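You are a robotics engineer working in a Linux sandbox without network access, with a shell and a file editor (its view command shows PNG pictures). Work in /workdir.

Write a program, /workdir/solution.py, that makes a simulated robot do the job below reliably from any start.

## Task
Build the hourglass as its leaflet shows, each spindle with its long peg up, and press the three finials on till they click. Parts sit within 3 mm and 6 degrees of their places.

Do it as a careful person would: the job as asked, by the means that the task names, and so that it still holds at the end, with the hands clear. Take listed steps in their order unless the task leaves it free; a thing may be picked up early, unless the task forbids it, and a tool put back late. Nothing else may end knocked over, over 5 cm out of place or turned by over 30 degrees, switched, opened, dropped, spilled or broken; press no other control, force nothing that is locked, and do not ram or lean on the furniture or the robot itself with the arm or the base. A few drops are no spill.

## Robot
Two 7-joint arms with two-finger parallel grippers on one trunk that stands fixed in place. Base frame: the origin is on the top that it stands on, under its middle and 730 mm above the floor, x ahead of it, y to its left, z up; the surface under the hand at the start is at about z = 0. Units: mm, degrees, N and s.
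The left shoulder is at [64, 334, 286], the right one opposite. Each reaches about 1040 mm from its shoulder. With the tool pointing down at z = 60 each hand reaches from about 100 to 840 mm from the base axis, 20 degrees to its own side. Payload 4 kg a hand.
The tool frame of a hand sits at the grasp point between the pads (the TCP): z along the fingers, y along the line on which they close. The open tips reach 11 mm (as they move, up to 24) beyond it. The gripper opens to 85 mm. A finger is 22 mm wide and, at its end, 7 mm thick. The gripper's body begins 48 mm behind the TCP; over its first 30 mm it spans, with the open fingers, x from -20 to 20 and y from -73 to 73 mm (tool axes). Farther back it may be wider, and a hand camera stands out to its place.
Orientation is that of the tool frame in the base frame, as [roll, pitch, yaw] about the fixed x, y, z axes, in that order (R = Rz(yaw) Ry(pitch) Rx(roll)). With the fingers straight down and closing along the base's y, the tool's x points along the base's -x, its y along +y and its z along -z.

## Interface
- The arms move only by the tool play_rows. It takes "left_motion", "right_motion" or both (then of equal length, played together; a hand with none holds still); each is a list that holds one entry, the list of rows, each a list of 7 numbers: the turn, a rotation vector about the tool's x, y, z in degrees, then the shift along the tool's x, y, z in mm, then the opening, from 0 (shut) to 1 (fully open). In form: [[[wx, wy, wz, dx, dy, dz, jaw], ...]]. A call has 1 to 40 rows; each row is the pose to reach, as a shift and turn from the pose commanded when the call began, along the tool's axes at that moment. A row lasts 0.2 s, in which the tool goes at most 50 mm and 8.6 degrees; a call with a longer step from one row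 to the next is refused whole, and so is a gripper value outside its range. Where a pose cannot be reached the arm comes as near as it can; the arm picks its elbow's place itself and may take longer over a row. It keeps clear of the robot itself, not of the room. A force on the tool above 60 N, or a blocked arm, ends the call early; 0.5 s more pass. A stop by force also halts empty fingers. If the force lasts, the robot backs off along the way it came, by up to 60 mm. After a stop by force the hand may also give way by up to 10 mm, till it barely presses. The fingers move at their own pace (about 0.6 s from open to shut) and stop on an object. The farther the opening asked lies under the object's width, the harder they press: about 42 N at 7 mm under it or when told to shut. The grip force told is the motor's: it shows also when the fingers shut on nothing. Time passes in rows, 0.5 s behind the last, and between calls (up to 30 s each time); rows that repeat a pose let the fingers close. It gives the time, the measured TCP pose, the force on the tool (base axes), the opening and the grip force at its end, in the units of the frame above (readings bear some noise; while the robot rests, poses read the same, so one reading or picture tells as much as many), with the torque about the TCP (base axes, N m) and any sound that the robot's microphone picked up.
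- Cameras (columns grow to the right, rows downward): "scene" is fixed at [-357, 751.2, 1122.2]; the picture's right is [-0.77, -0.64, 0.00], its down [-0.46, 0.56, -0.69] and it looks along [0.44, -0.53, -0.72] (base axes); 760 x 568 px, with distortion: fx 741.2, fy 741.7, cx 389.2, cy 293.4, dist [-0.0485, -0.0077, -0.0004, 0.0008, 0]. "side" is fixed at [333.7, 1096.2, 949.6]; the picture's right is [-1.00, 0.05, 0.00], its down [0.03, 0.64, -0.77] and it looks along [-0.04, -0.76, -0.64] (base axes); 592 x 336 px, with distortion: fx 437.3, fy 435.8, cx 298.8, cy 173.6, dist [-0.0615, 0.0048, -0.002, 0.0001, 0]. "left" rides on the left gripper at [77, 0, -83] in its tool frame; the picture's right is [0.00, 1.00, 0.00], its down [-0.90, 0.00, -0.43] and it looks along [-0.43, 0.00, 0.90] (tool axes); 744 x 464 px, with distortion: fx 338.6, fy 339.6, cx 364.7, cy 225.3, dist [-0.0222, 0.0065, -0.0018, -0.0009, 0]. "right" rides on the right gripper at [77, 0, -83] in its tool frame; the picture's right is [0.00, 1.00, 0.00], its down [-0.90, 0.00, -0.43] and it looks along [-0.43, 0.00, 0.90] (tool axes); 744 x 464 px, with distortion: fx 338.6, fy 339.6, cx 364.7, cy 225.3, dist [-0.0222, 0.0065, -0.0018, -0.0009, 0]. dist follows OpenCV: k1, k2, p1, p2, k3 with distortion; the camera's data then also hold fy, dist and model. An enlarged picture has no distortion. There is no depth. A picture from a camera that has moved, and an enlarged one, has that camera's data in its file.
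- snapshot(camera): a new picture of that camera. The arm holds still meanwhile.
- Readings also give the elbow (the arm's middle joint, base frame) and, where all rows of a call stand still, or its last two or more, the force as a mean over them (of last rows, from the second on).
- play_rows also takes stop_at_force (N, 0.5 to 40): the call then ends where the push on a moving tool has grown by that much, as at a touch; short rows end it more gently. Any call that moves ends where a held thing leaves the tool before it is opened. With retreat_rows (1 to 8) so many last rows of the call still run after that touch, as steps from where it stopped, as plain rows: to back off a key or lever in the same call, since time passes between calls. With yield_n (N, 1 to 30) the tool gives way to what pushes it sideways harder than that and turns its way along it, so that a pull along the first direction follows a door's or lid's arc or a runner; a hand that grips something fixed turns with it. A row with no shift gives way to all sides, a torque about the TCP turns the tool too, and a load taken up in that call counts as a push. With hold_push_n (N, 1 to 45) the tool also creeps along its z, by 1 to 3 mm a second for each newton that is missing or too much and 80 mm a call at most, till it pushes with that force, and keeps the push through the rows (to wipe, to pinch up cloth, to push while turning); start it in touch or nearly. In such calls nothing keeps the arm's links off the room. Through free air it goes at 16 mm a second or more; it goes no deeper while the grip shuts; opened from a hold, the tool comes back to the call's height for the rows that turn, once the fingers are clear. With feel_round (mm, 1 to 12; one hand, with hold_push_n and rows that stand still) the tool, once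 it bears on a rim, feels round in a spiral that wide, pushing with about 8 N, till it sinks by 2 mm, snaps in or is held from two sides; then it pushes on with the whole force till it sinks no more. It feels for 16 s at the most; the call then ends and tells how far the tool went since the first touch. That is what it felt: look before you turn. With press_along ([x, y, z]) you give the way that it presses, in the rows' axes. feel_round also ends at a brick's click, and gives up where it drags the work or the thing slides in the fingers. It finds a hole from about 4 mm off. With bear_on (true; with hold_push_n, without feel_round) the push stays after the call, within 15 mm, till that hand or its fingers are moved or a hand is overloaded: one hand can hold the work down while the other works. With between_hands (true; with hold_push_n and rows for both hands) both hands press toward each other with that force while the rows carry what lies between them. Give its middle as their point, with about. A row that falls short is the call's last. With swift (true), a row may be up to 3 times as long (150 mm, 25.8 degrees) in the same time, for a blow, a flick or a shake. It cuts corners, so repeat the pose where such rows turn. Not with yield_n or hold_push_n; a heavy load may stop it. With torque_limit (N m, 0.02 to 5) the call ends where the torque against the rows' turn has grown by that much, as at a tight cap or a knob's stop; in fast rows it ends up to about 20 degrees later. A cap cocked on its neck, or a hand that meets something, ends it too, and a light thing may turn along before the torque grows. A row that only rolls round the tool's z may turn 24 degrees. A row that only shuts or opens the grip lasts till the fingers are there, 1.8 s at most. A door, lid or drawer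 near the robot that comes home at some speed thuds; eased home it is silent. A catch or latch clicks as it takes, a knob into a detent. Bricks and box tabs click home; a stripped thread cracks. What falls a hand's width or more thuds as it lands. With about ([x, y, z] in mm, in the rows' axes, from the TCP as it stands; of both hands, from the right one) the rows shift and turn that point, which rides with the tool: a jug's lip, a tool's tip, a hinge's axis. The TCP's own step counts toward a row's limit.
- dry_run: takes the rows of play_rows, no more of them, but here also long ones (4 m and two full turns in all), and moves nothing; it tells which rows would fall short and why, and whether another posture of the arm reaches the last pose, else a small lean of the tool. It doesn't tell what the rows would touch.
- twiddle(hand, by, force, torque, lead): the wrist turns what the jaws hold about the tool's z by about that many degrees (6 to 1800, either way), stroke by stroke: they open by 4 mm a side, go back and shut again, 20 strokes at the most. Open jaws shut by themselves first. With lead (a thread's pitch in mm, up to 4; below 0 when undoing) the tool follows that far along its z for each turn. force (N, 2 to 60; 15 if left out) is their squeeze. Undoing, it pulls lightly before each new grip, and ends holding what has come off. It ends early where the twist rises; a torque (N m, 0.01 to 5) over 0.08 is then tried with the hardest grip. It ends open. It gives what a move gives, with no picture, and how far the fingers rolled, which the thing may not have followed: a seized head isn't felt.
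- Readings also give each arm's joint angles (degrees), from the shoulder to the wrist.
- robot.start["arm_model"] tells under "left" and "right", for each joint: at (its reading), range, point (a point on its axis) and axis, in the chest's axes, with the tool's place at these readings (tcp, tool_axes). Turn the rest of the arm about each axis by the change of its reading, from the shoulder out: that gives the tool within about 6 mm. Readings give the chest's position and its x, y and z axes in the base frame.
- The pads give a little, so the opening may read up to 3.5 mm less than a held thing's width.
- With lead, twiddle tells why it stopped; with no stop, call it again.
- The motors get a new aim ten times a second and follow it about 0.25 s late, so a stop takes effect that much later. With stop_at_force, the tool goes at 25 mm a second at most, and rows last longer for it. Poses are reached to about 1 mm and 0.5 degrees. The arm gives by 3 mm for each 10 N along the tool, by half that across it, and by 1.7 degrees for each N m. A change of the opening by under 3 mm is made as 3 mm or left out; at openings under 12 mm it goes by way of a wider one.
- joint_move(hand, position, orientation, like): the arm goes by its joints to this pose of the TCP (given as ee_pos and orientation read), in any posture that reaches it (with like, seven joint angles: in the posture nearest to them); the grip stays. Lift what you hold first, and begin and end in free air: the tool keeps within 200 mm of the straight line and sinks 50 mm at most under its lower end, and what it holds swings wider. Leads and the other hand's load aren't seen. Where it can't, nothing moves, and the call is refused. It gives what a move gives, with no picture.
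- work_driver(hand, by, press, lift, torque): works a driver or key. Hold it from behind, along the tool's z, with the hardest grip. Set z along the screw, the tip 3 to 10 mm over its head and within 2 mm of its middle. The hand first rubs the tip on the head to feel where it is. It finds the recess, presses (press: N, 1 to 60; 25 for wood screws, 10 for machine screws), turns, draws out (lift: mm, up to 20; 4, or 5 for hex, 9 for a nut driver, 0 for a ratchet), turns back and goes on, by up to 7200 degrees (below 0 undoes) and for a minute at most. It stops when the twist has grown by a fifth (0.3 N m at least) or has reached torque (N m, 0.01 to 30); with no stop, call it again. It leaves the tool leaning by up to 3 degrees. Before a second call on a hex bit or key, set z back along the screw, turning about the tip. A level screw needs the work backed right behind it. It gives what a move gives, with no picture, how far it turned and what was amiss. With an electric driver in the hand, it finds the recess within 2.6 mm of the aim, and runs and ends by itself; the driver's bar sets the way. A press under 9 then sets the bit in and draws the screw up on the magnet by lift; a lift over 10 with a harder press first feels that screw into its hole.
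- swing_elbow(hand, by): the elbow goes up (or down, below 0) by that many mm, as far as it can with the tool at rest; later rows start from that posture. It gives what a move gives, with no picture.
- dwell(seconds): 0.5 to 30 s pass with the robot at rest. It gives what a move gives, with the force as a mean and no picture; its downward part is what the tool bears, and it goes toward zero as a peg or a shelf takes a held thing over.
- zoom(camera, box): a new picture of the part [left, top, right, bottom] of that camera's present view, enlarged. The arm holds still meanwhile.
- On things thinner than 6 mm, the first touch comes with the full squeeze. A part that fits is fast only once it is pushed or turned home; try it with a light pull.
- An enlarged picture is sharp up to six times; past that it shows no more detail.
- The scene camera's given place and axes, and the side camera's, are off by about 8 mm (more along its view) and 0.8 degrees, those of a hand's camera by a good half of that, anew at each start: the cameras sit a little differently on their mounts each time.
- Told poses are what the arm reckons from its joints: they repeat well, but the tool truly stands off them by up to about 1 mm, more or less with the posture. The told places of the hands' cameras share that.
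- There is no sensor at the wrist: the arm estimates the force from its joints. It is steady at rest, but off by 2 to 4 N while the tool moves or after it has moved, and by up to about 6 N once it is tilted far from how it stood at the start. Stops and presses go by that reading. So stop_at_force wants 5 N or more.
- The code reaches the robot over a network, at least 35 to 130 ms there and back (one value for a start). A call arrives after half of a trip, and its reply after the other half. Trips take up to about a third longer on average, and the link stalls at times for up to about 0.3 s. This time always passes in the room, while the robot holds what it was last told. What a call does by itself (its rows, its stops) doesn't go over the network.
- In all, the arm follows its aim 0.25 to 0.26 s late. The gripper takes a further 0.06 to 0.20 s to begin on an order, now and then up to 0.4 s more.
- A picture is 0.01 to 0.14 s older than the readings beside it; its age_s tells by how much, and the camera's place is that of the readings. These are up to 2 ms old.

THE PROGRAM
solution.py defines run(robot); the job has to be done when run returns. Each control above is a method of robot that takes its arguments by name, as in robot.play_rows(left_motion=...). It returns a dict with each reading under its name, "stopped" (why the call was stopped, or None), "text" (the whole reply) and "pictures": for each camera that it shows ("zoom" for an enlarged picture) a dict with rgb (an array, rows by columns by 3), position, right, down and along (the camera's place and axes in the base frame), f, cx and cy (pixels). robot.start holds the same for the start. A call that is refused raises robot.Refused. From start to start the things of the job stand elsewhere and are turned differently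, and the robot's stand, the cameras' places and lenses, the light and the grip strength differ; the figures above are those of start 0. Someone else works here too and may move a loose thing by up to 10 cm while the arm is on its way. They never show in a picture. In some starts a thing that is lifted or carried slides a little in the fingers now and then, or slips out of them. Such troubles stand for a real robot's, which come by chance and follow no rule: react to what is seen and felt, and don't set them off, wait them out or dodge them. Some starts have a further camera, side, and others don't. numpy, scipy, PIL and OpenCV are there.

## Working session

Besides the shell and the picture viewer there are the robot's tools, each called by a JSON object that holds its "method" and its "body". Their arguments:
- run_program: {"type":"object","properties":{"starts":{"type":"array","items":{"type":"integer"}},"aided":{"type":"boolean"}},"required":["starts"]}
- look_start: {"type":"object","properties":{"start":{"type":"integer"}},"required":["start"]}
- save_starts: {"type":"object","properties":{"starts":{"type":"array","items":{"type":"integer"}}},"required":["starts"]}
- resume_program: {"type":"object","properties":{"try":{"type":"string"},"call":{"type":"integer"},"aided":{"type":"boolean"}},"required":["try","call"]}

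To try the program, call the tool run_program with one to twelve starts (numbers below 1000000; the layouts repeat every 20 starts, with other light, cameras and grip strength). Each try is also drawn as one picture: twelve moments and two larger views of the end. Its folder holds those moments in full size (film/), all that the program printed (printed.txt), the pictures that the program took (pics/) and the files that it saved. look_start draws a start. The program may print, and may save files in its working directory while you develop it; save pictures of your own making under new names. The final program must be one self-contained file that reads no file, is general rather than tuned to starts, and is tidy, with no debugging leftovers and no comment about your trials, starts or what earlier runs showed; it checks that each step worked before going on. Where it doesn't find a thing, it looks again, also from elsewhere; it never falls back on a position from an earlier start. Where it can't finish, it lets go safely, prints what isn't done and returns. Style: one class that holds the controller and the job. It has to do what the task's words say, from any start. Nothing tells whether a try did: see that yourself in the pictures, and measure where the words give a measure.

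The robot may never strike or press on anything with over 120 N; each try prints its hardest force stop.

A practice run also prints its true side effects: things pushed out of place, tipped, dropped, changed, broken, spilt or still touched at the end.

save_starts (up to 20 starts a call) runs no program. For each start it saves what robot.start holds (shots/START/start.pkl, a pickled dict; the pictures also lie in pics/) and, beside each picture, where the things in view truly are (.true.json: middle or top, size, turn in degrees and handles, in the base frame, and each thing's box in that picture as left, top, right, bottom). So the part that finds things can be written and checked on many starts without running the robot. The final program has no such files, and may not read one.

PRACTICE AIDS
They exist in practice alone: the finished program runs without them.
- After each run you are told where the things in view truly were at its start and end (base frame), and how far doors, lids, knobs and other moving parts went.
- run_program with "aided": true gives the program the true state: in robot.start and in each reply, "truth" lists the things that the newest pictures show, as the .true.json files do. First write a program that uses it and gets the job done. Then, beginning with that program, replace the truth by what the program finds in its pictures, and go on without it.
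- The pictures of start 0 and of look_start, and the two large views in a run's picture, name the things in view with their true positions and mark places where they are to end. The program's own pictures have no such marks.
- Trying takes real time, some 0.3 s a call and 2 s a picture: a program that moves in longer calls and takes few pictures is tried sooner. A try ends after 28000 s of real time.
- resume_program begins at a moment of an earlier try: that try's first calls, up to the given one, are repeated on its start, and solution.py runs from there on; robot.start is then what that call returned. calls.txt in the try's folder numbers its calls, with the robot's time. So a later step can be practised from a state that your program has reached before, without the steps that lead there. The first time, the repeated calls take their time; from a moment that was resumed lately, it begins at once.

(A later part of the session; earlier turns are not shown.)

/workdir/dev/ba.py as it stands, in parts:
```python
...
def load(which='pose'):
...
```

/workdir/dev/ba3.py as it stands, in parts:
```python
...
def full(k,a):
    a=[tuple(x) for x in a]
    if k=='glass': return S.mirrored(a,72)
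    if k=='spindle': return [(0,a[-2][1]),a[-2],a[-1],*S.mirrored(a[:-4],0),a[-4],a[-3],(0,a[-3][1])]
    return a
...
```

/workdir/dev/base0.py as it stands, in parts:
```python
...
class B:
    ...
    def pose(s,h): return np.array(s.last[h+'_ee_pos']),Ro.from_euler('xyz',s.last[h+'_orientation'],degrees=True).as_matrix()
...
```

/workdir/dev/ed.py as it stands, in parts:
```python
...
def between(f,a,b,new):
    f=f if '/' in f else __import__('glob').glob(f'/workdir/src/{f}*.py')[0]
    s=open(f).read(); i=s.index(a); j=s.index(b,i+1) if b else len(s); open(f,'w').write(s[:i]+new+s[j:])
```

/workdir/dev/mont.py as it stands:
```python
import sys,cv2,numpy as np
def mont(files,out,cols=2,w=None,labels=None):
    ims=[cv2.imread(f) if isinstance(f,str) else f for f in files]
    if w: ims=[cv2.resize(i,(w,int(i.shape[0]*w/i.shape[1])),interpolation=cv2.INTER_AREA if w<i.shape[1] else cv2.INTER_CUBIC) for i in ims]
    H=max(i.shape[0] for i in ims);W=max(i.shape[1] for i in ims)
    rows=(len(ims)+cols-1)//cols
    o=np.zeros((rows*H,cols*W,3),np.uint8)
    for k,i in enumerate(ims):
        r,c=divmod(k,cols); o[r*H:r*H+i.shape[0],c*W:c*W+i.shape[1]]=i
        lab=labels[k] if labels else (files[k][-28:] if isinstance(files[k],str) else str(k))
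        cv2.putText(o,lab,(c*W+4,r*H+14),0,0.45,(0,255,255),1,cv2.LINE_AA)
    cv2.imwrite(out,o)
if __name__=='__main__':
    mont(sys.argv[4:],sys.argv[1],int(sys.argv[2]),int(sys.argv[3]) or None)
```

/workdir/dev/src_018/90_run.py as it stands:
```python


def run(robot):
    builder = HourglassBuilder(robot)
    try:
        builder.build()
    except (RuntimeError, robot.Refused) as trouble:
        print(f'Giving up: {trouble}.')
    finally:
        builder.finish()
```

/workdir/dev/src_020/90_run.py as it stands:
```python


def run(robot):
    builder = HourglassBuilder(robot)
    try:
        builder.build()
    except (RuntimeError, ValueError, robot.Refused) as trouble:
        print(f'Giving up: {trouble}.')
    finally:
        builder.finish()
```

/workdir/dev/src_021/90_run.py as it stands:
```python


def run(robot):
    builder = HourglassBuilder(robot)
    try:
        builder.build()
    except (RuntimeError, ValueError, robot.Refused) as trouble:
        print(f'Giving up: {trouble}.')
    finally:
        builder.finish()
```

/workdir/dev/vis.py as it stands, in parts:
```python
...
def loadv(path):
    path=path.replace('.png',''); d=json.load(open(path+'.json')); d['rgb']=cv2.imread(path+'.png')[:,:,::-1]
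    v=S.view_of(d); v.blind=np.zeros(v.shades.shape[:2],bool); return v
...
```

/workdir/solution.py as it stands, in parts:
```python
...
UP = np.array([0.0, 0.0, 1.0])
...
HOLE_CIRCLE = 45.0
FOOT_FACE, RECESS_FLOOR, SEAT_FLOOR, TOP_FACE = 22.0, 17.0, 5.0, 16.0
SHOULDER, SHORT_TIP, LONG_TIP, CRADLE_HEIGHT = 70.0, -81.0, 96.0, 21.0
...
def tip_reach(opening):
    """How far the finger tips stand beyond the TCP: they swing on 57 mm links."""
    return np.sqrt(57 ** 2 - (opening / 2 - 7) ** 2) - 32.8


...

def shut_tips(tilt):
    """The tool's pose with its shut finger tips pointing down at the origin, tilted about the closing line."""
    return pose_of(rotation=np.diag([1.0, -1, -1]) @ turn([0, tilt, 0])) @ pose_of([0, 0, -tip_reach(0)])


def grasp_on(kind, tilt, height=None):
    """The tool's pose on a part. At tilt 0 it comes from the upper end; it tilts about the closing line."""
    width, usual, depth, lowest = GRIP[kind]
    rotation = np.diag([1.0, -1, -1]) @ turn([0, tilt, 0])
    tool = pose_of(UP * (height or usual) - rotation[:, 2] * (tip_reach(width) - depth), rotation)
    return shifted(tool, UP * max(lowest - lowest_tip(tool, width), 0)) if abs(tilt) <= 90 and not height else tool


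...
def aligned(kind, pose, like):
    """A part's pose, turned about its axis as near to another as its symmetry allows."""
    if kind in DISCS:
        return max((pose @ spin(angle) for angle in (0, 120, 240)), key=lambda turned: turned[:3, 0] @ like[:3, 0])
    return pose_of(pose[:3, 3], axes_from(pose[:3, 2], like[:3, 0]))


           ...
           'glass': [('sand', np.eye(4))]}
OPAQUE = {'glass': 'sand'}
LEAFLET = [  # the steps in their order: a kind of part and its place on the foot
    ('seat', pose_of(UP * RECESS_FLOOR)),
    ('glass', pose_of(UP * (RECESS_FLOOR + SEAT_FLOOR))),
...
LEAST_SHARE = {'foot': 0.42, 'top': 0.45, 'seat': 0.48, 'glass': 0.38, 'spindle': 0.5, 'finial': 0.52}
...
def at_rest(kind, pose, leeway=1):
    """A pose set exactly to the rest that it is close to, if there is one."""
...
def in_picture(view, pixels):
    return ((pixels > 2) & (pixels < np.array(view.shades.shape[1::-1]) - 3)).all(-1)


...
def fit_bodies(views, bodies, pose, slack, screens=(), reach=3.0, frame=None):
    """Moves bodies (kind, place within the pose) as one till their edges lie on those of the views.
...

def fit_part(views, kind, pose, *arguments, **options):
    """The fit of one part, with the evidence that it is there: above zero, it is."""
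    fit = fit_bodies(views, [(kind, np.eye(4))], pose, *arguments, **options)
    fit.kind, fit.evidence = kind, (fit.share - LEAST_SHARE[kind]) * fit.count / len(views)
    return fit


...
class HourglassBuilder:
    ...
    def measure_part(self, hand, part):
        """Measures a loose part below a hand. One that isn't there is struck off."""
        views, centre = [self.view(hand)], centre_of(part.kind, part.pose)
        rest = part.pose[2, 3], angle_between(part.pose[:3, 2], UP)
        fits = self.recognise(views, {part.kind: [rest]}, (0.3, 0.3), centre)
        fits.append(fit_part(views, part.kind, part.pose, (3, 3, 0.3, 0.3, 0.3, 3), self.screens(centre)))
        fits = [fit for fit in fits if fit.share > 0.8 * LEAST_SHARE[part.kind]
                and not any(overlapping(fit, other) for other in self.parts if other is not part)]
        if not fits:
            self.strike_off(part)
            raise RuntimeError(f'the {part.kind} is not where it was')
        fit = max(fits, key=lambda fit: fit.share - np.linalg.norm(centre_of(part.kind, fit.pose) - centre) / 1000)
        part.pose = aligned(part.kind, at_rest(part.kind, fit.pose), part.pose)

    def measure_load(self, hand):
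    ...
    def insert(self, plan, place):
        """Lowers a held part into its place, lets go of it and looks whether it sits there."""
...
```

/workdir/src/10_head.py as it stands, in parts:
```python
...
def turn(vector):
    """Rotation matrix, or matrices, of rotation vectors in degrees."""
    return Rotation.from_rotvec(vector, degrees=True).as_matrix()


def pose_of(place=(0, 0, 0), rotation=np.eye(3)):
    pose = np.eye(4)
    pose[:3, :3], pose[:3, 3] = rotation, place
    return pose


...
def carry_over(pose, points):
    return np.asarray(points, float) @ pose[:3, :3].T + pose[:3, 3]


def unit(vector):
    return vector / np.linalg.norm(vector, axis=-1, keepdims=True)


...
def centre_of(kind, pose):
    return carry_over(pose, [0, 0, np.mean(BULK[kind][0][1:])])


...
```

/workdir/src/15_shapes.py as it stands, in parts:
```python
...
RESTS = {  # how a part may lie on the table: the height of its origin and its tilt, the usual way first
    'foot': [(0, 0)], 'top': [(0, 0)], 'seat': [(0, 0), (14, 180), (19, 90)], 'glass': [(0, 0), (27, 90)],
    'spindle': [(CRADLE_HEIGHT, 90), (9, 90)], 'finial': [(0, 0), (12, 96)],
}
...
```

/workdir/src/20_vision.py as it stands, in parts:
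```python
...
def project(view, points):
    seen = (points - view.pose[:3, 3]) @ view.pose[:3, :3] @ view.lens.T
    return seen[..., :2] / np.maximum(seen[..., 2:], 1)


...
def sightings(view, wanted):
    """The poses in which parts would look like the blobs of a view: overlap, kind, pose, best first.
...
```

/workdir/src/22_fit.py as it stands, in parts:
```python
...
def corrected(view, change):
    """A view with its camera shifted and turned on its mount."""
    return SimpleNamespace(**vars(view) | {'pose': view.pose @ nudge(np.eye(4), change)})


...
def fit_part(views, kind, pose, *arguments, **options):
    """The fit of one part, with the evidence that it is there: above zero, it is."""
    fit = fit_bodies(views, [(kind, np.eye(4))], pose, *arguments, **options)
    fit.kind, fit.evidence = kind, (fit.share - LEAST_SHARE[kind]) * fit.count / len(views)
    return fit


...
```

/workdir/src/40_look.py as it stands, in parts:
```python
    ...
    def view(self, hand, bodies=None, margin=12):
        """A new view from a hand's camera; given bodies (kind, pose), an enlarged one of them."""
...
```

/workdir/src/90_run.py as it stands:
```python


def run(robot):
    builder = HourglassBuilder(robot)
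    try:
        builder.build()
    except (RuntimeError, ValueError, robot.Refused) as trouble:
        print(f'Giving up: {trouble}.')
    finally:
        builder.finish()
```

View /tmp/m1.png

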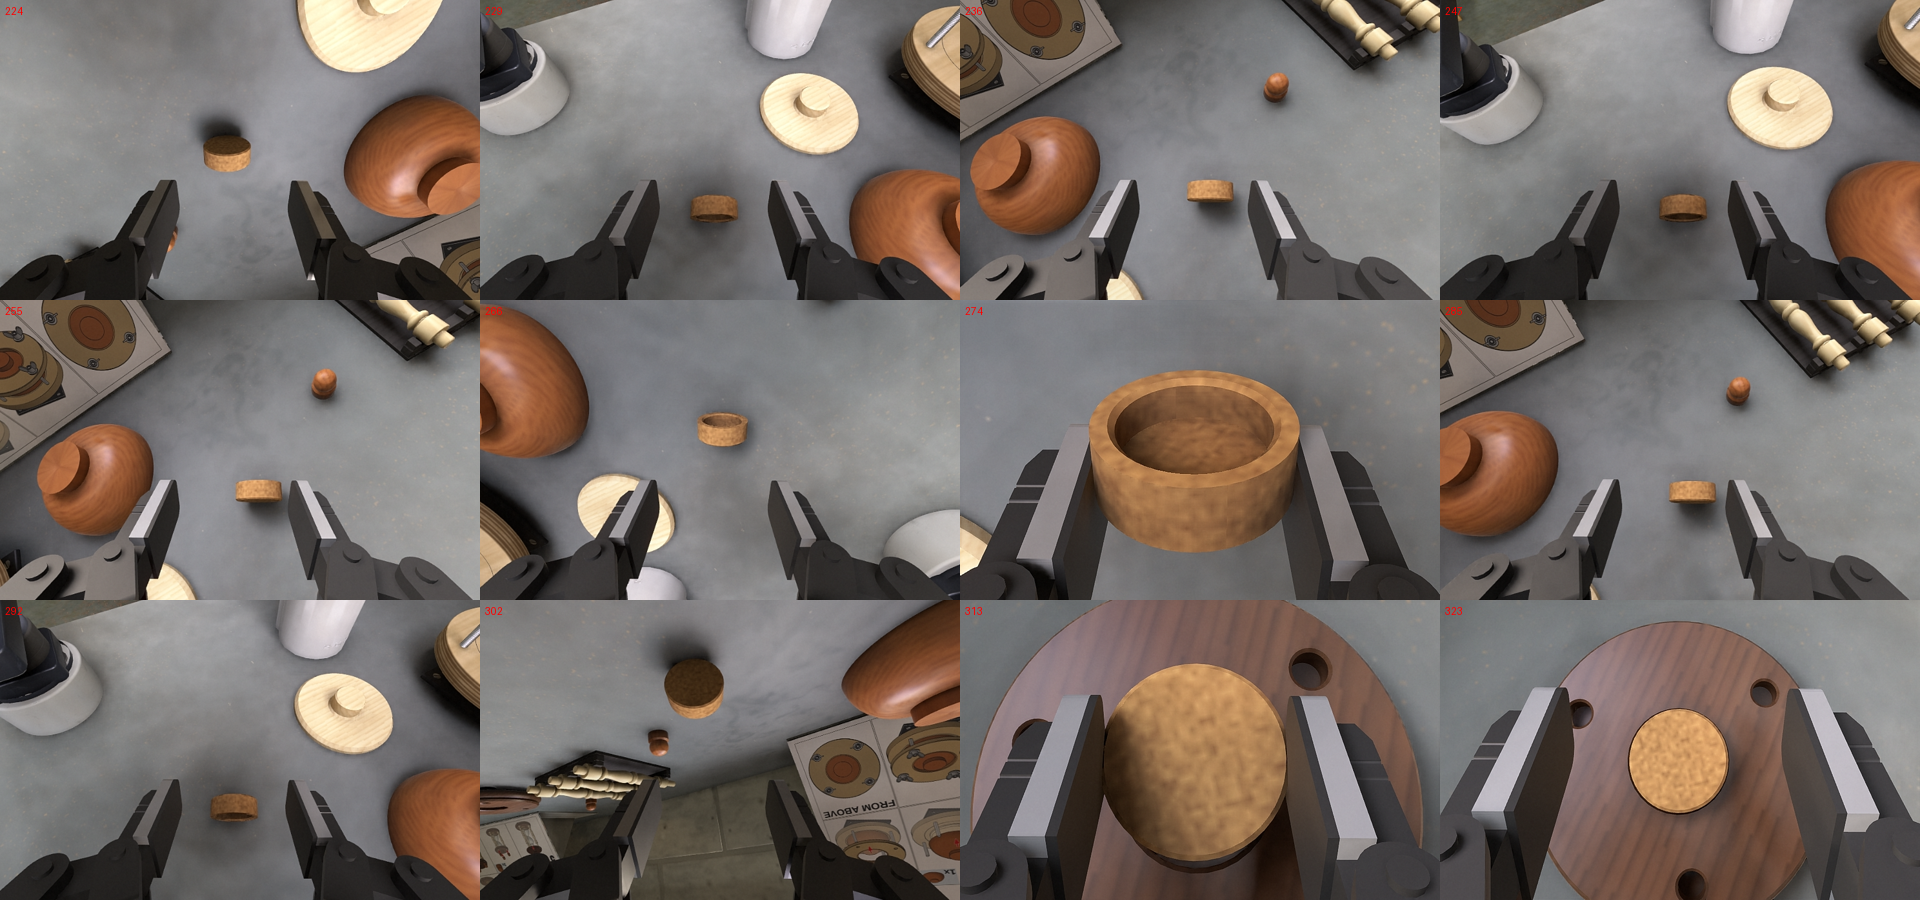

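```bash
cd /workdir && cat > dev/t30.py <<'E'
from vis import *
R='runs/021_start69/pics/'
FLIP=S.pose_of([0,0,14],S.turn([0,180,0]))
def contrast(view,pose):
    eye=(view.pose[:3,3]-pose[:3,3])@pose[:3,:3]
    h=14 if eye[2]>7 else 0
    facing=abs(S.unit(eye-[0,0,h])[2])
    ang=np.radians(np.arange(0,360,5)); rad=np.array([10.5,11.5,12.5,13.5,16,16.5,17])
    pts=np.stack([np.outer(np.cos(ang),rad),np.outer(np.sin(ang),rad),np.full((72,7),h)],-1)
    px=S.project(view,S.carry_over(pose,pts)).astype(np.float32)
    L=cv2.remap(view.shades[...,2],px,None,cv2.INTER_LINEAR,borderMode=cv2.BORDER_REPLICATE)
    d=(L[:,4:].mean(1)-L[:,:4].mean(1)).reshape(12,6).mean(1)
    return h,facing,np.abs(d).mean(),np.abs(d).max(),d.mean()
if __name__=='__main__':
  for n,c in [(148,None),(161,0),(163,0),(166,0),(169,0),(173,0),(177,0),(199,0),(207,0),(209,0),(211,0),(214,0),(218,0),(224,0),(229,0),(236,0),(247,0),(255,0),(260,0),(266,0),(285,0),(292,0),(302,0),(323,1),(329,1),(333,1),(336,1),(340,1),(343,1)]:
    f=glob.glob(R+f'{n}_*.png')[0]; v=loadv(f); v.fingers=[]; v.slack=S.CAMERA_SLACK
    rests=[(h+(17 if c else 0),t) for h,t in S.RESTS['seat']]
    best=None
    for ov,k,p in S.sightings(v,{'seat':rests})[:12]:
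        fit=S.fit_part([v],'seat',p,(4,4,.3,.3,.3,5))
        if not best or fit.share>best.share: best=fit
    if not best: print(n,'none'); continue
    out=[]
    for p in (best.pose,best.pose@FLIP):
        w=S.corrected(v,best.correction); w.slack=S.CAMERA_SLACK/1000
        fit=S.fit_part([w],'seat',p,(4,4,.3,.3,.3,5),reach=1.5)
        out.append((contrast(w,fit.pose),fit))
    out.sort(key=lambda o:-o[0][0])
    print(n,S.centre_of('seat',best.pose).round(),f'facing {out[0][0][1]:.2f}',*[f"| {'cup' if c[0] else 'closed'} share {fit.share:.2f} n {fit.count} ev {fit.evidence:.0f} con {c[2]:.2f} {c[3]:.2f} {c[4]:.2f}" for c,fit in out])
E
python dev/t30.py
```

```text
148 [ 146. -457.    7.] facing 0.99 | cup share 0.47 n 330 ev -2 con 0.43 1.11 -0.10 | closed share 0.67 n 134 ev 26 con 0.43 1.08 -0.11
161 [ 147. -547.    7.] facing 0.98 | cup share 0.67 n 334 ev 64 con 0.52 0.77 0.52 | closed share 0.76 n 147 ev 41 con 0.52 0.85 0.52
163 [ 148. -546.    7.] facing 0.99 | cup share 0.69 n 335 ev 71 con 0.46 0.66 0.46 | closed share 0.78 n 144 ev 43 con 0.46 0.60 0.46
166 [ 146. -547.    7.] facing 0.96 | cup share 0.67 n 333 ev 63 con 0.40 0.46 0.40 | closed share 0.72 n 148 ev 36 con 0.37 0.48 0.37
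169 [ 145. -544.    7.] facing 0.98 | cup share 0.70 n 331 ev 74 con 0.68 1.37 0.68 | closed share 0.82 n 139 ev 47 con 0.69 1.37 0.69
173 [ 148. -549.    7.] facing 0.75 | cup share 0.65 n 324 ev 56 con 0.83 1.72 0.83 | closed share 0.78 n 150 ev 44 con 0.73 1.80 0.73
177 [ 156. -539.    7.] facing 0.62 | cup share 0.81 n 313 ev 104 con 0.45 0.94 0.45 | closed share 0.89 n 148 ev 60 con 0.37 0.89 0.37
199 none
207 [228. 127.  19.] facing 0.04 | cup share 0.75 n 280 ev 77 con 0.04 0.16 -0.01 | closed share 0.71 n 151 ev 34 con 0.04 0.15 -0.01
209 [229. 126.  19.] facing 0.15 | cup share 0.66 n 295 ev 52 con 0.14 0.41 0.12 | closed share 0.72 n 150 ev 36 con 0.13 0.41 0.11
211 [230. 126.  19.] facing 0.19 | cup share 0.65 n 297 ev 50 con 0.17 0.37 0.17 | closed share 0.71 n 150 ev 35 con 0.14 0.32 0.14
214 [226. 128.  19.] facing 0.09 | cup share 0.76 n 291 ev 80 con 0.15 0.37 0.14 | closed share 0.78 n 150 ev 45 con 0.14 0.37 0.13
218 [228. 127.  19.] facing 0.30 | cup share 0.64 n 311 ev 50 con 0.46 1.53 0.43 | closed share 0.72 n 149 ev 36 con 0.42 1.54 0.37
224 [222. 127.  19.] facing 0.43 | cup share 0.62 n 312 ev 45 con 0.16 0.59 0.09 | closed share 0.90 n 149 ev 63 con 0.03 0.11 -0.02
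229 [227. 125.  19.] facing 0.17 | cup share 0.72 n 296 ev 70 con 0.23 0.64 0.09 | closed share 0.81 n 149 ev 49 con 0.18 0.40 -0.05
236 [222. 129.  19.] facing 0.08 | cup share 0.67 n 289 ev 56 con 0.17 0.49 0.17 | closed share 0.84 n 150 ev 54 con 0.15 0.23 0.11
247 [227. 125.  19.] facing 0.18 | cup share 0.74 n 294 ev 75 con 0.33 0.74 0.14 | closed share 0.84 n 148 ev 53 con 0.24 0.41 -0.07
255 [222. 128.  19.] facing 0.08 | cup share 0.66 n 287 ev 51 con 0.18 0.47 0.18 | closed share 0.86 n 148 ev 57 con 0.15 0.34 0.11
260 [226. 125.  19.] facing 0.09 | cup share 0.63 n 288 ev 43 con 0.12 0.33 0.08 | closed share 0.67 n 148 ev 28 con 0.09 0.15 0.03
266 [226. 127.  19.] facing 0.32 | cup share 0.70 n 311 ev 67 con 0.27 0.69 0.18 | closed share 0.81 n 149 ev 49 con 0.21 0.58 -0.00
285 [213. 114.  19.] facing 0.08 | cup share 0.66 n 287 ev 52 con 0.12 0.33 0.11 | closed share 0.88 n 148 ev 59 con 0.13 0.33 0.10
292 [217. 110.  19.] facing 0.18 | cup share 0.71 n 295 ev 68 con 0.21 0.65 0.16 | closed share 0.80 n 149 ev 47 con 0.13 0.44 0.06
302 none
323 none
329 [ 242. -304.   24.] facing 0.99 | cup share 0.54 n 335 ev 21 con 0.03 0.07 0.02 | closed share 0.93 n 144 ev 65 con 0.03 0.09 0.03
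333 [ 240. -306.   24.] facing 0.96 | cup share 0.53 n 334 ev 17 con 0.02 0.04 0.02 | closed share 0.92 n 149 ev 66 con 0.02 0.05 0.02
336 [ 241. -307.   24.] facing 0.91 | cup share 0.54 n 332 ev 19 con 0.02 0.04 0.01 | closed share 0.90 n 147 ev 62 con 0.02 0.05 0.00
340 [ 240. -309.   24.] facing 0.92 | cup share 0.53 n 333 ev 18 con 0.02 0.07 0.02 | closed share 0.90 n 149 ev 63 con 0.02 0.05 0.02
343 [ 239. -310.   24.] facing 0.90 | cup share 0.53 n 331 ev 16 con 0.03 0.05 0.03 | closed share 0.88 n 150 ev 60 con 0.03 0.06 0.03
```

```bash
cd /workdir && ls -d runs/*/ | wc -l; ls runs/*/meta.pkl | wc -l; ls runs/*/meta.pkl | sed 's/.*runs.//; s/_.*//' | sort | uniq -c | tr '\n' ' '; cat > dev/t31.py <<'E'
from vis import *
def contrast(view,pose):
    eye=(view.pose[:3,3]-pose[:3,3])@pose[:3,:3]
    h=14 if eye[2]>7 else 0
    facing=abs(S.unit(eye-[0,0,h])[2])
    ang=np.radians(np.arange(0,360,5)); rad=np.array([10.5,11.5,12.5,13.5,16,16.5,17])
    pts=np.stack([np.outer(np.cos(ang),rad),np.outer(np.sin(ang),rad),np.full((72,7),h)],-1)
    px=S.project(view,S.carry_over(pose,pts)).astype(np.float32)
    L=cv2.remap(view.shades[...,2],px,None,cv2.INTER_LINEAR,borderMode=cv2.BORDER_REPLICATE)
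    d=(L[:,4:].mean(1)-L[:,:4].mean(1)).reshape(12,6).mean(1)
    return facing,np.abs(d).mean(),np.median(np.abs(d)),d.mean(),np.median(d), np.linalg.norm(eye)/view.lens[0,0]
rows=[]
for r in sorted(glob.glob('runs/01[4-9]*/'))[int(sys.argv[1])::2]:
    if not os.path.exists(r+'meta.pkl'): continue
    meta=pickle.load(open(r+'/meta.pkl','rb'))
    fs=[f for f in sorted(glob.glob(r+'/pics/*.png'),key=lambda f:int(os.path.basename(f).split('_')[0])) if not os.path.basename(f).startswith('000')]
    if len(fs)!=len(meta): continue
    for m,f in zip(meta,fs):
        ts=[t for t in m['truth'] or [] if t['name']=='cork seat']
        if not ts or ts[0]['tilt']>3: continue
        if any(k=='glass' and b for k,p,b in m['parts']) or (m['load'] and m['load'][0]=='glass'): break
        t=ts[0]; pose=S.pose_of(np.array(t['centre'])-[0,0,7])
        if m['load'] and m['load'][0]=='seat': pose=m['tool']@m['load'][1]
        v=SimpleNamespace(pose=m['pose'],lens=m['lens'])
        px=S.project(v,pose[:3,3])
        if not (25<px[0]<720 and 25<px[1]<440): continue
        v=loadv(f); v.slack=np.array(m['slack'])[:6]; v.pose=m['pose']; v.fingers=m['fingers']
        fit=S.fit_part([v],'seat',pose,(4,4,.5,.3,.3,5),reach=6)
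        fit=S.fit_part([v],'seat',fit.pose,(4,4,.5,.3,.3,5))
        if fit.share<.48 or fit.count<200: continue
        rows.append((f,m['tag'],fit.share,*contrast(S.corrected(v,fit.correction),fit.pose)))
pickle.dump(rows,open(f'/tmp/con{sys.argv[1]}.pkl','wb')); print(len(rows))
E
export OMP_NUM_THREADS=1; (timeout 560 python dev/t31.py 0 & timeout 560 python dev/t31.py 1; wait)
```

```text
106
73
      5 010       1 011       6 012       6 013       6 014      12 015      12 016      12 017      12 018       1 020 604
631
```

```bash
cd /workdir && python - <<'E'
import pickle,numpy as np
rows=pickle.load(open('/tmp/con0.pkl','rb'))+pickle.load(open('/tmp/con1.pkl','rb'))
a=np.array([r[2:] for r in rows])
for lo,hi in ((0,.3),(.3,.4),(.4,.5),(.5,.7),(.7,.9),(.9,1.01)):
  for plo,phi in ((0,1),(1,1.6),(1.6,9)):
    m=(a[:,1]>=lo)&(a[:,1]<hi)&(a[:,6]>=plo)&(a[:,6]<phi)
    if m.sum(): print(lo,hi,'pix',plo,phi,m.sum(),*[np.quantile(a[m,k],[0,.02,.1,.5]).round(2) for k in (2,3,4)])
for r in sorted(rows,key=lambda r:r[4])[:25]: print(r[0],r[1],np.round(r[2:],2))
E
```

```text
0.4 0.5 pix 0 1 3 [0.51 0.51 0.52 0.58] [0.48 0.49 0.53 0.7 ] [0.5  0.51 0.52 0.57]
0.4 0.5 pix 1 1.6 2 [0.72 0.72 0.73 0.76] [0.55 0.55 0.55 0.57] [0.72 0.72 0.73 0.76]
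0.4 0.5 pix 1.6 9 4 [0.17 0.17 0.18 0.2 ] [0.15 0.15 0.16 0.19] [0.17 0.17 0.18 0.19]
0.5 0.7 pix 0 1 22 [0.33 0.33 0.42 0.57] [0.28 0.28 0.3  0.53] [0.33 0.33 0.39 0.56]
0.5 0.7 pix 1 1.6 23 [0.46 0.47 0.49 0.58] [0.42 0.44 0.48 0.6 ] [0.46 0.47 0.49 0.58]
0.5 0.7 pix 1.6 9 14 [0.22 0.23 0.26 0.46] [0.12 0.13 0.17 0.43] [0.03 0.06 0.19 0.46]
0.7 0.9 pix 0 1 136 [0.32 0.4  0.52 0.68] [0.21 0.33 0.43 0.58] [-0.43  0.33  0.49  0.62]
0.7 0.9 pix 1 1.6 57 [0.21 0.22 0.31 0.52] [0.11 0.12 0.32 0.49] [-0.67 -0.57 -0.15  0.51]
0.7 0.9 pix 1.6 9 339 [0.12 0.17 0.23 0.39] [0.03 0.12 0.17 0.36] [-0.61 -0.36 -0.21  0.34]
0.9 1.01 pix 0 1 117 [0.42 0.48 0.55 0.72] [0.29 0.43 0.49 0.62] [-0.37  0.43  0.54  0.72]
0.9 1.01 pix 1 1.6 184 [0.2  0.21 0.26 0.4 ] [0.14 0.16 0.23 0.37] [-0.61 -0.41 -0.04  0.39]
0.9 1.01 pix 1.6 9 334 [0.11 0.14 0.18 0.31] [0.08 0.1  0.15 0.3 ] [-0.52 -0.35 -0.15  0.25]
runs/018_start52//pics/064_right.png  [0.53 0.98 0.11 0.08 0.09 0.08 2.05]
runs/017_start43//pics/074_right.png  [ 0.51  0.93  0.12  0.11 -0.01 -0.06  2.12]
runs/018_start48//pics/101_right.png  [ 0.5   0.8   0.12  0.12 -0.12 -0.12  2.44]
runs/017_start40//pics/069_right.png  [ 0.6   0.96  0.12  0.1   0.04 -0.01  2.07]
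runs/014_start11//pics/028_right.png  [0.51 0.97 0.13 0.1  0.11 0.1  1.99]
runs/016_start33//pics/022_right.png  [ 0.49  0.95  0.13  0.13  0.04 -0.01  1.79]
runs/018_start59//pics/032_right.png  [ 0.49  0.98  0.14  0.13  0.02 -0.01  1.72]
runs/017_start41//pics/104_right.png  [0.59 0.98 0.14 0.12 0.06 0.01 2.05]
runs/015_start37//pics/099_right.png  [0.49 0.98 0.14 0.11 0.09 0.06 1.99]
runs/018_start52//pics/062_right.png  [0.49 0.98 0.14 0.14 0.12 0.12 2.02]
runs/016_start30//pics/054_left.png  [ 0.48  0.97  0.14  0.14 -0.02 -0.04  1.75]
runs/016_start21//pics/010_left.png  [0.55 0.95 0.14 0.14 0.07 0.09 1.8 ]
runs/017_start43//pics/072_right.png  [0.48 0.93 0.14 0.09 0.12 0.09 2.13]
runs/017_start40//pics/067_right.png  [ 0.6   0.96  0.14  0.13  0.03 -0.    2.1 ]
runs/016_start33//pics/018_right.png  [ 0.48  0.96  0.15  0.15 -0.02 -0.01  1.76]
runs/015_start35//pics/055_right.png  [0.56 0.97 0.15 0.08 0.11 0.06 2.06]
runs/017_start48//pics/064_right.png  [0.49 0.95 0.15 0.16 0.1  0.11 1.76]
runs/015_start30//pics/012_left.png  [0.53 0.86 0.15 0.12 0.09 0.07 1.99]
runs/016_start34//pics/074_right.png  [0.52 1.   0.15 0.1  0.07 0.05 1.69]
runs/018_start48//pics/099_right.png  [ 0.5   0.82  0.15  0.12 -0.13 -0.12  2.41]
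runs/015_start24//pics/068_right.png  [0.56 0.95 0.15 0.1  0.06 0.   2.07]
runs/016_start21//pics/008_left.png  [0.51 0.97 0.15 0.13 0.14 0.13 1.73]
runs/016_start30//pics/012_left.png  [ 0.49  0.86  0.15  0.13  0.02 -0.03  1.97]
runs/018_start59//pics/070_right.png  [ 0.56  0.86  0.15  0.12 -0.01 -0.07  1.96]
runs/018_start59//pics/010_left.png  [0.58 0.95 0.15 0.12 0.08 0.06 1.72]
```

```bash
cd /workdir && cat dev/ed.py; grep -c "> press_home" runs/01[5-8]*/log.txt | tr '\n' ' '; echo; f=$(grep -l "> press_home" runs/018*/log.txt | head -1); grep -B22 -A12 -m1 "> press_home" $f | cut -c1-220; cat runs/021_start71/printed.txt; tail -5 runs/021_start71/calls.txt; ls runs/021_start71/pics | tail -8
```

```text
def sub(f,a,b):
    f=f if '/' in f else __import__('glob').glob(f'/workdir/src/{f}*.py')[0]
    s=open(f).read(); assert s.count(a)==1,(f,s.count(a),a); open(f,'w').write(s.replace(a,b))
def between(f,a,b,new):
    f=f if '/' in f else __import__('glob').glob(f'/workdir/src/{f}*.py')[0]
    s=open(f).read(); i=s.index(a); j=s.index(b,i+1) if b else len(s); open(f,'w').write(s[:i]+new+s[j:])
runs/015_start21/log.txt:0 runs/015_start24/log.txt:0 runs/015_start26/log.txt:1 runs/015_start27/log.txt:0 runs/015_start29/log.txt:1 runs/015_start30/log.txt:0 runs/015_start32/log.txt:0 runs/015_start35/log.txt:0 runs/015_start36/log.txt:0 runs/015_start37/log.txt:0 runs/015_start38/log.txt:2 runs/015_start39/log.txt:1 runs/016_start20/log.txt:2 runs/016_start21/log.txt:0 runs/016_start22/log.txt:1 runs/016_start23/log.txt:1 runs/016_start25/log.txt:2 runs/016_start26/log.txt:1 runs/016_start27/log.txt:0 runs/016_start30/log.txt:2 runs/016_start32/log.txt:1 runs/016_start33/log.txt:2 runs/016_start34/log.txt:1 runs/016_start36/log.txt:1 runs/017_start40/log.txt:1 runs/017_start41/log.txt:1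 runs/017_start42/log.txt:0 runs/017_start43/log.txt:0 runs/017_start44/log.txt:1 runs/017_start45/log.txt:0 runs/017_start46/log.txt:0 runs/017_start47/log.txt:0 runs/017_start48/log.txt:0 runs/017_start49/log.txt:1 runs/017_start50/log.txt:0 runs/017_start51/log.txt:0 runs/018_start28/log.txt:2 runs/018_start31/log.txt:0 runs/018_start48/log.txt:0 runs/018_start52/log.txt:0 runs/018_start53/log.txt:0 runs/018_start54/log.txt:2 runs/018_start55/log.txt:3 runs/018_start56/log.txt:1 runs/018_start57/log.txt:0 runs/018_start58/log.txt:1 runs/018_start59/log.txt:0 runs/018_start60/log.txt:0 
   lowered, left [0.23 0.46 0.72]
  #311 pl t662 115.8 -117.1 26.7 F 1.8 -0.9 0.7 w 22.0 (3s)
  #312 pl t663 115.9 -117.9 81.8 F 0.7 -1.5 0.9 w 22.0 (2s)
> insert left
> park right
  #313 jr t666 329.6 -430.0 400.0 F 1.1 -0.4 -0.3 w 33.5 (5s)
  #314 jl t669 178.2 -189.8 256.2 F 1.3 -2.3 -1.1 w 22.0 (6s)
  #315 jl t670 234.1 -219.6 239.7 F 1.6 -2.2 -0.6 w 22.0 (3s)
  #316 pl t671 233.9 -219.6 239.9 F 1.7 -2.2 -0.6 w 22.0 (1s)
   LOAD finial share 0.86 best 0.86 n 158 moved [ 0.32  0.05 -0.38] 0.1 off [-0.7 -0.6  1.1] tilt 0.2/0
   HOSTS finial share 0.68 n 679 moved [-0.81 -1.38  0.3 ] 0.2 off [-0.6 -0.4  0.3] yaw 0.2 tilt 0.0/0
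  #319 pl t675 218.3 -218.3 218.8 F 0.9 -1.7 -0.8 w 22.0 (6s)
  #320 pl t676 219.6 -219.3 220.2 F 0.3 -0.8 -0.6 w 22.0 (1s)
  #321 pl t678 218.2 -219.5 206.7 F 0.0 -1.4 0.8 w 22.0 (7s) stopped in row 8 (left hand): the force on the tool changed by as much as was asked; the commanded pose now li
   lowered, left [-0.35 -0.64  2.1 ]
  #322 pl t680 218.8 -220.3 206.2 F 1.1 -1.2 14.9 w 22.0 (7s)
  #323 pl t681 219.2 -219.9 202.2 F -1.0 0.1 24.7 w 22.0 (9s)
  #324 pl t682 218.5 -219.4 202.4 F -0.4 -0.3 14.0 w 22.0 (4s)
  #325 pl t684 218.6 -219.4 202.6 F 0.8 -1.6 0.5 w 33.8 (5s)
  #326 pl t685 217.9 -219.1 267.2 F 1.3 0.0 -0.6 w 33.8 (2s)
   HOSTS finial share 0.72 n 604 moved [ 0.18 -0.06 -0.05] 0.2 off [-0.4 -0.5  0.2] yaw 0.4 tilt 0.0/0
   PLACED finial True share 0.83 n 162 tilt 0.4 off [-1.1 -0.2  1.1] tilt 0.4/0
> press_home finial 20
  #328 jl t688 218.0 -218.9 272.2 F 1.1 -1.2 -0.1 w 33.8 (3s)
  #329 pl t690 218.1 -218.9 272.1 F 1.0 -1.3 -0.2 w 0.0 (2s)
  #330 pl t692 217.8 -219.1 241.3 F -0.4 -2.3 0.9 w 0.0 (3s)
  #331 pl t693 218.1 -218.7 242.8 F 0.2 -2.0 0.0 w 0.0 (1s)
  #332 pl t695 217.9 -219.7 228.2 F 0.5 -0.9 2.5 w 0.0 (7s) stopped in row 7 (left hand): the force on the tool changed by as much as was asked; the commanded pose now li
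   lowered, left [-0.01 -0.85  1.16]
  #333 pl t696 218.5 -219.9 227.9 F 0.3 -1.1 15.5 w 0.0 (7s)
  #334 pl t698 218.8 -220.3 226.7 F 0.4 -1.4 25.1 w 0.0 (5s) heard: snap
  #335 pl t699 217.9 -218.8 270.6 F 2.0 -0.7 -1.1 w 0.0 (3s)
> fetch finial
> take right finial 19
> park left
Setback: the foot had to be looked for.
Setback: neither hand can get at the finial.
Setback: neither hand can get at the finial.
Setback: neither hand can get at the finial.
Not done: finial.
453 1031.5 s play_rows
454 1033.1 s play_rows
455 1034.5 s play_rows
456 1037.5 s joint_move
457 1039.7 s joint_move
471_left.json
471_left.png
482_zoom.json
482_zoom.png
483_zoom.json
483_zoom.png
493_zoom.json
493_zoom.png
```

```bash
cd /workdir && python - <<'E'
import sys; sys.path.insert(0,'/workdir/dev'); from ed import *
sub('22','''def fit_part(views, kind, pose, *arguments, **options):
    """The fit of one part, with the evidence that it is there: above zero, it is."""
    fit = fit_bodies(views, [(kind, np.eye(4))], pose, *arguments, **options)
    fit.kind, fit.evidence = kind, (fit.share - LEAST_SHARE[kind]) * fit.count / len(views)
    return fit
''','''def hollow_end(views, pose):
    """Which end of a seat's pose has the hollow: 1 the upper, -1 the lower, 0 if no view looks squarely enough at one.

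    The closed end is evenly light; at the open end the rim stands out from the hollow.
    """
    verdicts = [(0, 0)]
    for view in views:
        eye = carry_over(np.linalg.inv(pose), view.pose[:3, 3])
        end, height = (1, SEAT_HEIGHT) if eye[2] > SEAT_HEIGHT / 2 else (-1, 0)
        facing, pixel = abs(unit(eye - UP * height)[2]), np.linalg.norm(eye) / view.lens[0, 0]
        spoke = np.array([[radius, 0, height] for radius in (11, 12, 13, 16, 16.5, 17)])
        pixels = project(view, carry_over(pose, spoke @ turn([[0, 0, angle] for angle in range(0, 360, 5)])))
        if facing > 0.3 and pixel < 1.5 and in_picture(view, pixels).all():
            light = cv2.remap(view.shades[..., 2], pixels.astype(np.float32), None, cv2.INTER_LINEAR)
            hollow, rim = light.reshape(12, -1, 2, 3).mean((1, 3)).T
            verdicts.append((facing, end if np.abs(rim - hollow).mean() > 0.14 else -end))
    return max(verdicts)[1]


def fit_part(views, kind, pose, *arguments, **options):
    """The fit of one part, with the evidence that it is there: above zero, it is."""
    fit = fit_bodies(views, [(kind, np.eye(4))], pose, *arguments, **options)
    fit.kind, fit.evidence = kind, (fit.share - LEAST_SHARE[kind]) * fit.count / len(views)
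    fit.end = hollow_end([corrected(view, fit.correction) for view in views], fit.pose) if kind == 'seat' else 1
    if fit.end < 0:
        fit.pose = fit.pose @ SEAT_TURNED_OVER
    return fit
''')
sub('10','FOOT_FACE, RECESS_FLOOR, SEAT_FLOOR, TOP_FACE = 22.0, 17.0, 5.0, 16.0','FOOT_FACE, RECESS_FLOOR, SEAT_FLOOR, SEAT_HEIGHT, TOP_FACE = 22.0, 17.0, 5.0, 14.0, 16.0')
sub('15',"OPAQUE = {'glass': 'sand'}\n","OPAQUE = {'glass': 'sand'}\nSEAT_TURNED_OVER = pose_of(UP * SEAT_HEIGHT, turn([0, 180, 0]))\n")
sub('40','''        part.pose = aligned(part.kind, at_rest(part.kind, fit.pose), part.pose)
''','''        if not fit.end and fit.pose[:3, 2] @ part.pose[:3, 2] < 0:
            fit.pose = fit.pose @ SEAT_TURNED_OVER
        part.pose = aligned(part.kind, at_rest(part.kind, fit.pose), part.pose)
''')
between('10','def shut_tips','def grasp_on','''def shut_tips(tilt):
    """The tool's pose with its shut finger tips bearing down on the origin, tilted about the closing line.

    The more they are tilted, the nearer to their lower edge they bear.
    """
    bearing = [np.clip(-tilt / 2, -12, 12), 0, tip_reach(0)]
    return pose_of(rotation=np.diag([1.0, -1, -1]) @ turn([0, tilt, 0])) @ pose_of(np.negative(bearing))


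''')
E
dev/build.sh src/90_run.py; python - <<'E'
import solution as S, numpy as np
for t in (0,12,-12,24,-24,36,-46):
    T=S.shut_tips(t); print(t, S.carry_over(T,[[11,0,S.tip_reach(0)],[-11,0,S.tip_reach(0)]]).round(1).tolist(), T[:3,2].round(2))
E
cat dev/state.py | head -50; cat dev/resume.py dev/r1.py
```

```text
0 [[11.0, 0.0, 0.0], [-11.0, 0.0, 0.0]] [ 0.  0. -1.]
12 [[16.6, 0.0, 3.5], [-4.9, 0.0, -1.0]] [ 0.21  0.   -0.98]
-12 [[4.9, 0.0, -1.0], [-16.6, 0.0, 3.5]] [-0.21  0.   -0.98]
24 [[21.0, 0.0, 9.4], [0.9, 0.0, 0.4]] [ 0.41  0.   -0.91]
-24 [[-0.9, 0.0, 0.4], [-21.0, 0.0, 9.4]] [-0.41  0.   -0.91]
36 [[18.6, 0.0, 13.5], [0.8, 0.0, 0.6]] [ 0.59  0.   -0.81]
-46 [[-0.7, 0.0, 0.7], [-16.0, 0.0, 16.5]] [-0.72  0.   -0.69]
"""Rebuilds the controller's state at the end (or at call n) of a logged run, on the kinematic stand-in."""
from vis import *
from fake import Fake
from scipy.spatial import cKDTree
def rebuild(r,n=10**9,cls=None):
    r='runs/'+r; s=int(r.split('start')[1]); F=Fake(S,s%20); B=(cls or S.HourglassBuilder)(F)
    d=pickle.load(open(r+'/moves.pkl','rb')); meta=[m for m in pickle.load(open(r+'/meta.pkl','rb')) if m['n']<=n]
    B.walls,B.sills,B.cloud=d['walls'],d['sills'],d['cloud']; B.clutter=cKDTree(d['clutter']) if d['clutter'] is not None else None
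    for m in d['moves']:
        if m[0]<=n: F.set(m[2],m[4]); F.st[m[2]+'_width']=m[5]; B.jaw[m[2]]=min(m[5],85)
    B.state.update(F.st)
    first=next(m for m in meta if m['tag'] not in('','calibrate','park'))
    for k,p,b in first['parts']:
        if k=='spindle': B.note(k,p)
    B.parts=[]; cr=list(B.cradle)
    for k,p,b in meta[-1]['parts']: B.note(k,p).built=b
    B.cradle=cr; foot=B.foot()
    for p in B.parts:
        if p.built and p is not foot: p.place=min((pl for k,pl in S.LEAFLET if k==p.kind),key=lambda pl:np.linalg.norm((foot.pose@pl-p.pose)[:3,3]))
    B.meta,B.moves=meta,d['moves']
    return B
def why(B,hand,postures,opening,load=None,touch=()):
    c,r,tips=B.balls(hand,postures,opening,load); out={'walls':(B.distance_to_walls(c)-r)}
    for so in B.solids():
        if load and so[0]==load.part.name: continue
        g=S.distance_to_solid(c,so)-r
        if so[0] in touch: g[:,tips]=999
        if so[0]==hand: g[:,:8]=999
        out[so[0]]=np.minimum(out.get(so[0],999),g)
    if B.clutter: out['clutter']=B.clutter.query(c)[0]-r-8
    own=np.full(c.shape[:2],999.); own[:,12:]=(np.linalg.norm(c[:,12:,None]-c[:,None,:3],axis=3)-r[12:,None]-r[:3]).min(2); out['own']=own
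    return [sorted((round(g[i].min()),k,int(g[i].argmin())) for k,g in out.items())[:3] for i in range(len(c))]


class Resumed:
    def __init__(s,robot,start): s.robot=robot; s.start=start
    def __getattr__(s,k): return getattr(s.robot,k)
def resumed(robot,r,n):
    """The controller as it stood after call n of a logged run."""
    s=int(r.split('start')[1]); r='/workdir/runs/'+r
    B=Dev(Resumed(robot,pickle.load(open(f'/workdir/shots/{s}/start.pkl','rb')))); B.state.update(robot.start)
    d=pickle.load(open(r+'/moves.pkl','rb')); every=pickle.load(open(r+'/meta.pkl','rb')); meta=[m for m in every if m['n']<=n]
    B.walls,B.sills,B.cloud=d['walls'],d['sills'],d['cloud']; B.farthest=B.walls.copy(); B.clutter=cKDTree(d['clutter'])
    for h in HANDS:
        m=[m for m in every if m['hand']==h][-1]; D=np.linalg.inv(m['tool']@B.mount[h])@m['pose']
        B.correction[h]=np.r_[D[:3,3],Rotation.from_matrix(D[:3,:3]).as_rotvec(degrees=True)]; B.jaw[h]=min(B.width(h),85); print(h,B.correction[h])
    first=next(m for m in meta if m['tag'] not in('','calibrate','park'))
    for k,p,b in first['parts']:
        if k=='spindle': B.note(k,p)
    B.parts=[]; cr=list(B.cradle)
    for k,p,b in meta[-1]['parts']: B.note(k,p).built=b
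    B.cradle=cr; foot=B.foot()
    for p in B.parts:
        if p.built and p is not foot: p.place=min((pl for k,pl in LEAFLET if k==p.kind),key=lambda pl:np.linalg.norm((foot.pose@pl-p.pose)[:3,3])); p.clicked=True
    B.survey=lambda:None
    return B
def run(robot):
    def make(robot):
        B=resumed(robot,'018_start53',314); job=B.job
        def job2():
            B.setbacks=7; B.push_clear(B.parts[-1]); return job()
        B.job=job2; return B
    logged_run(make,robot)
```

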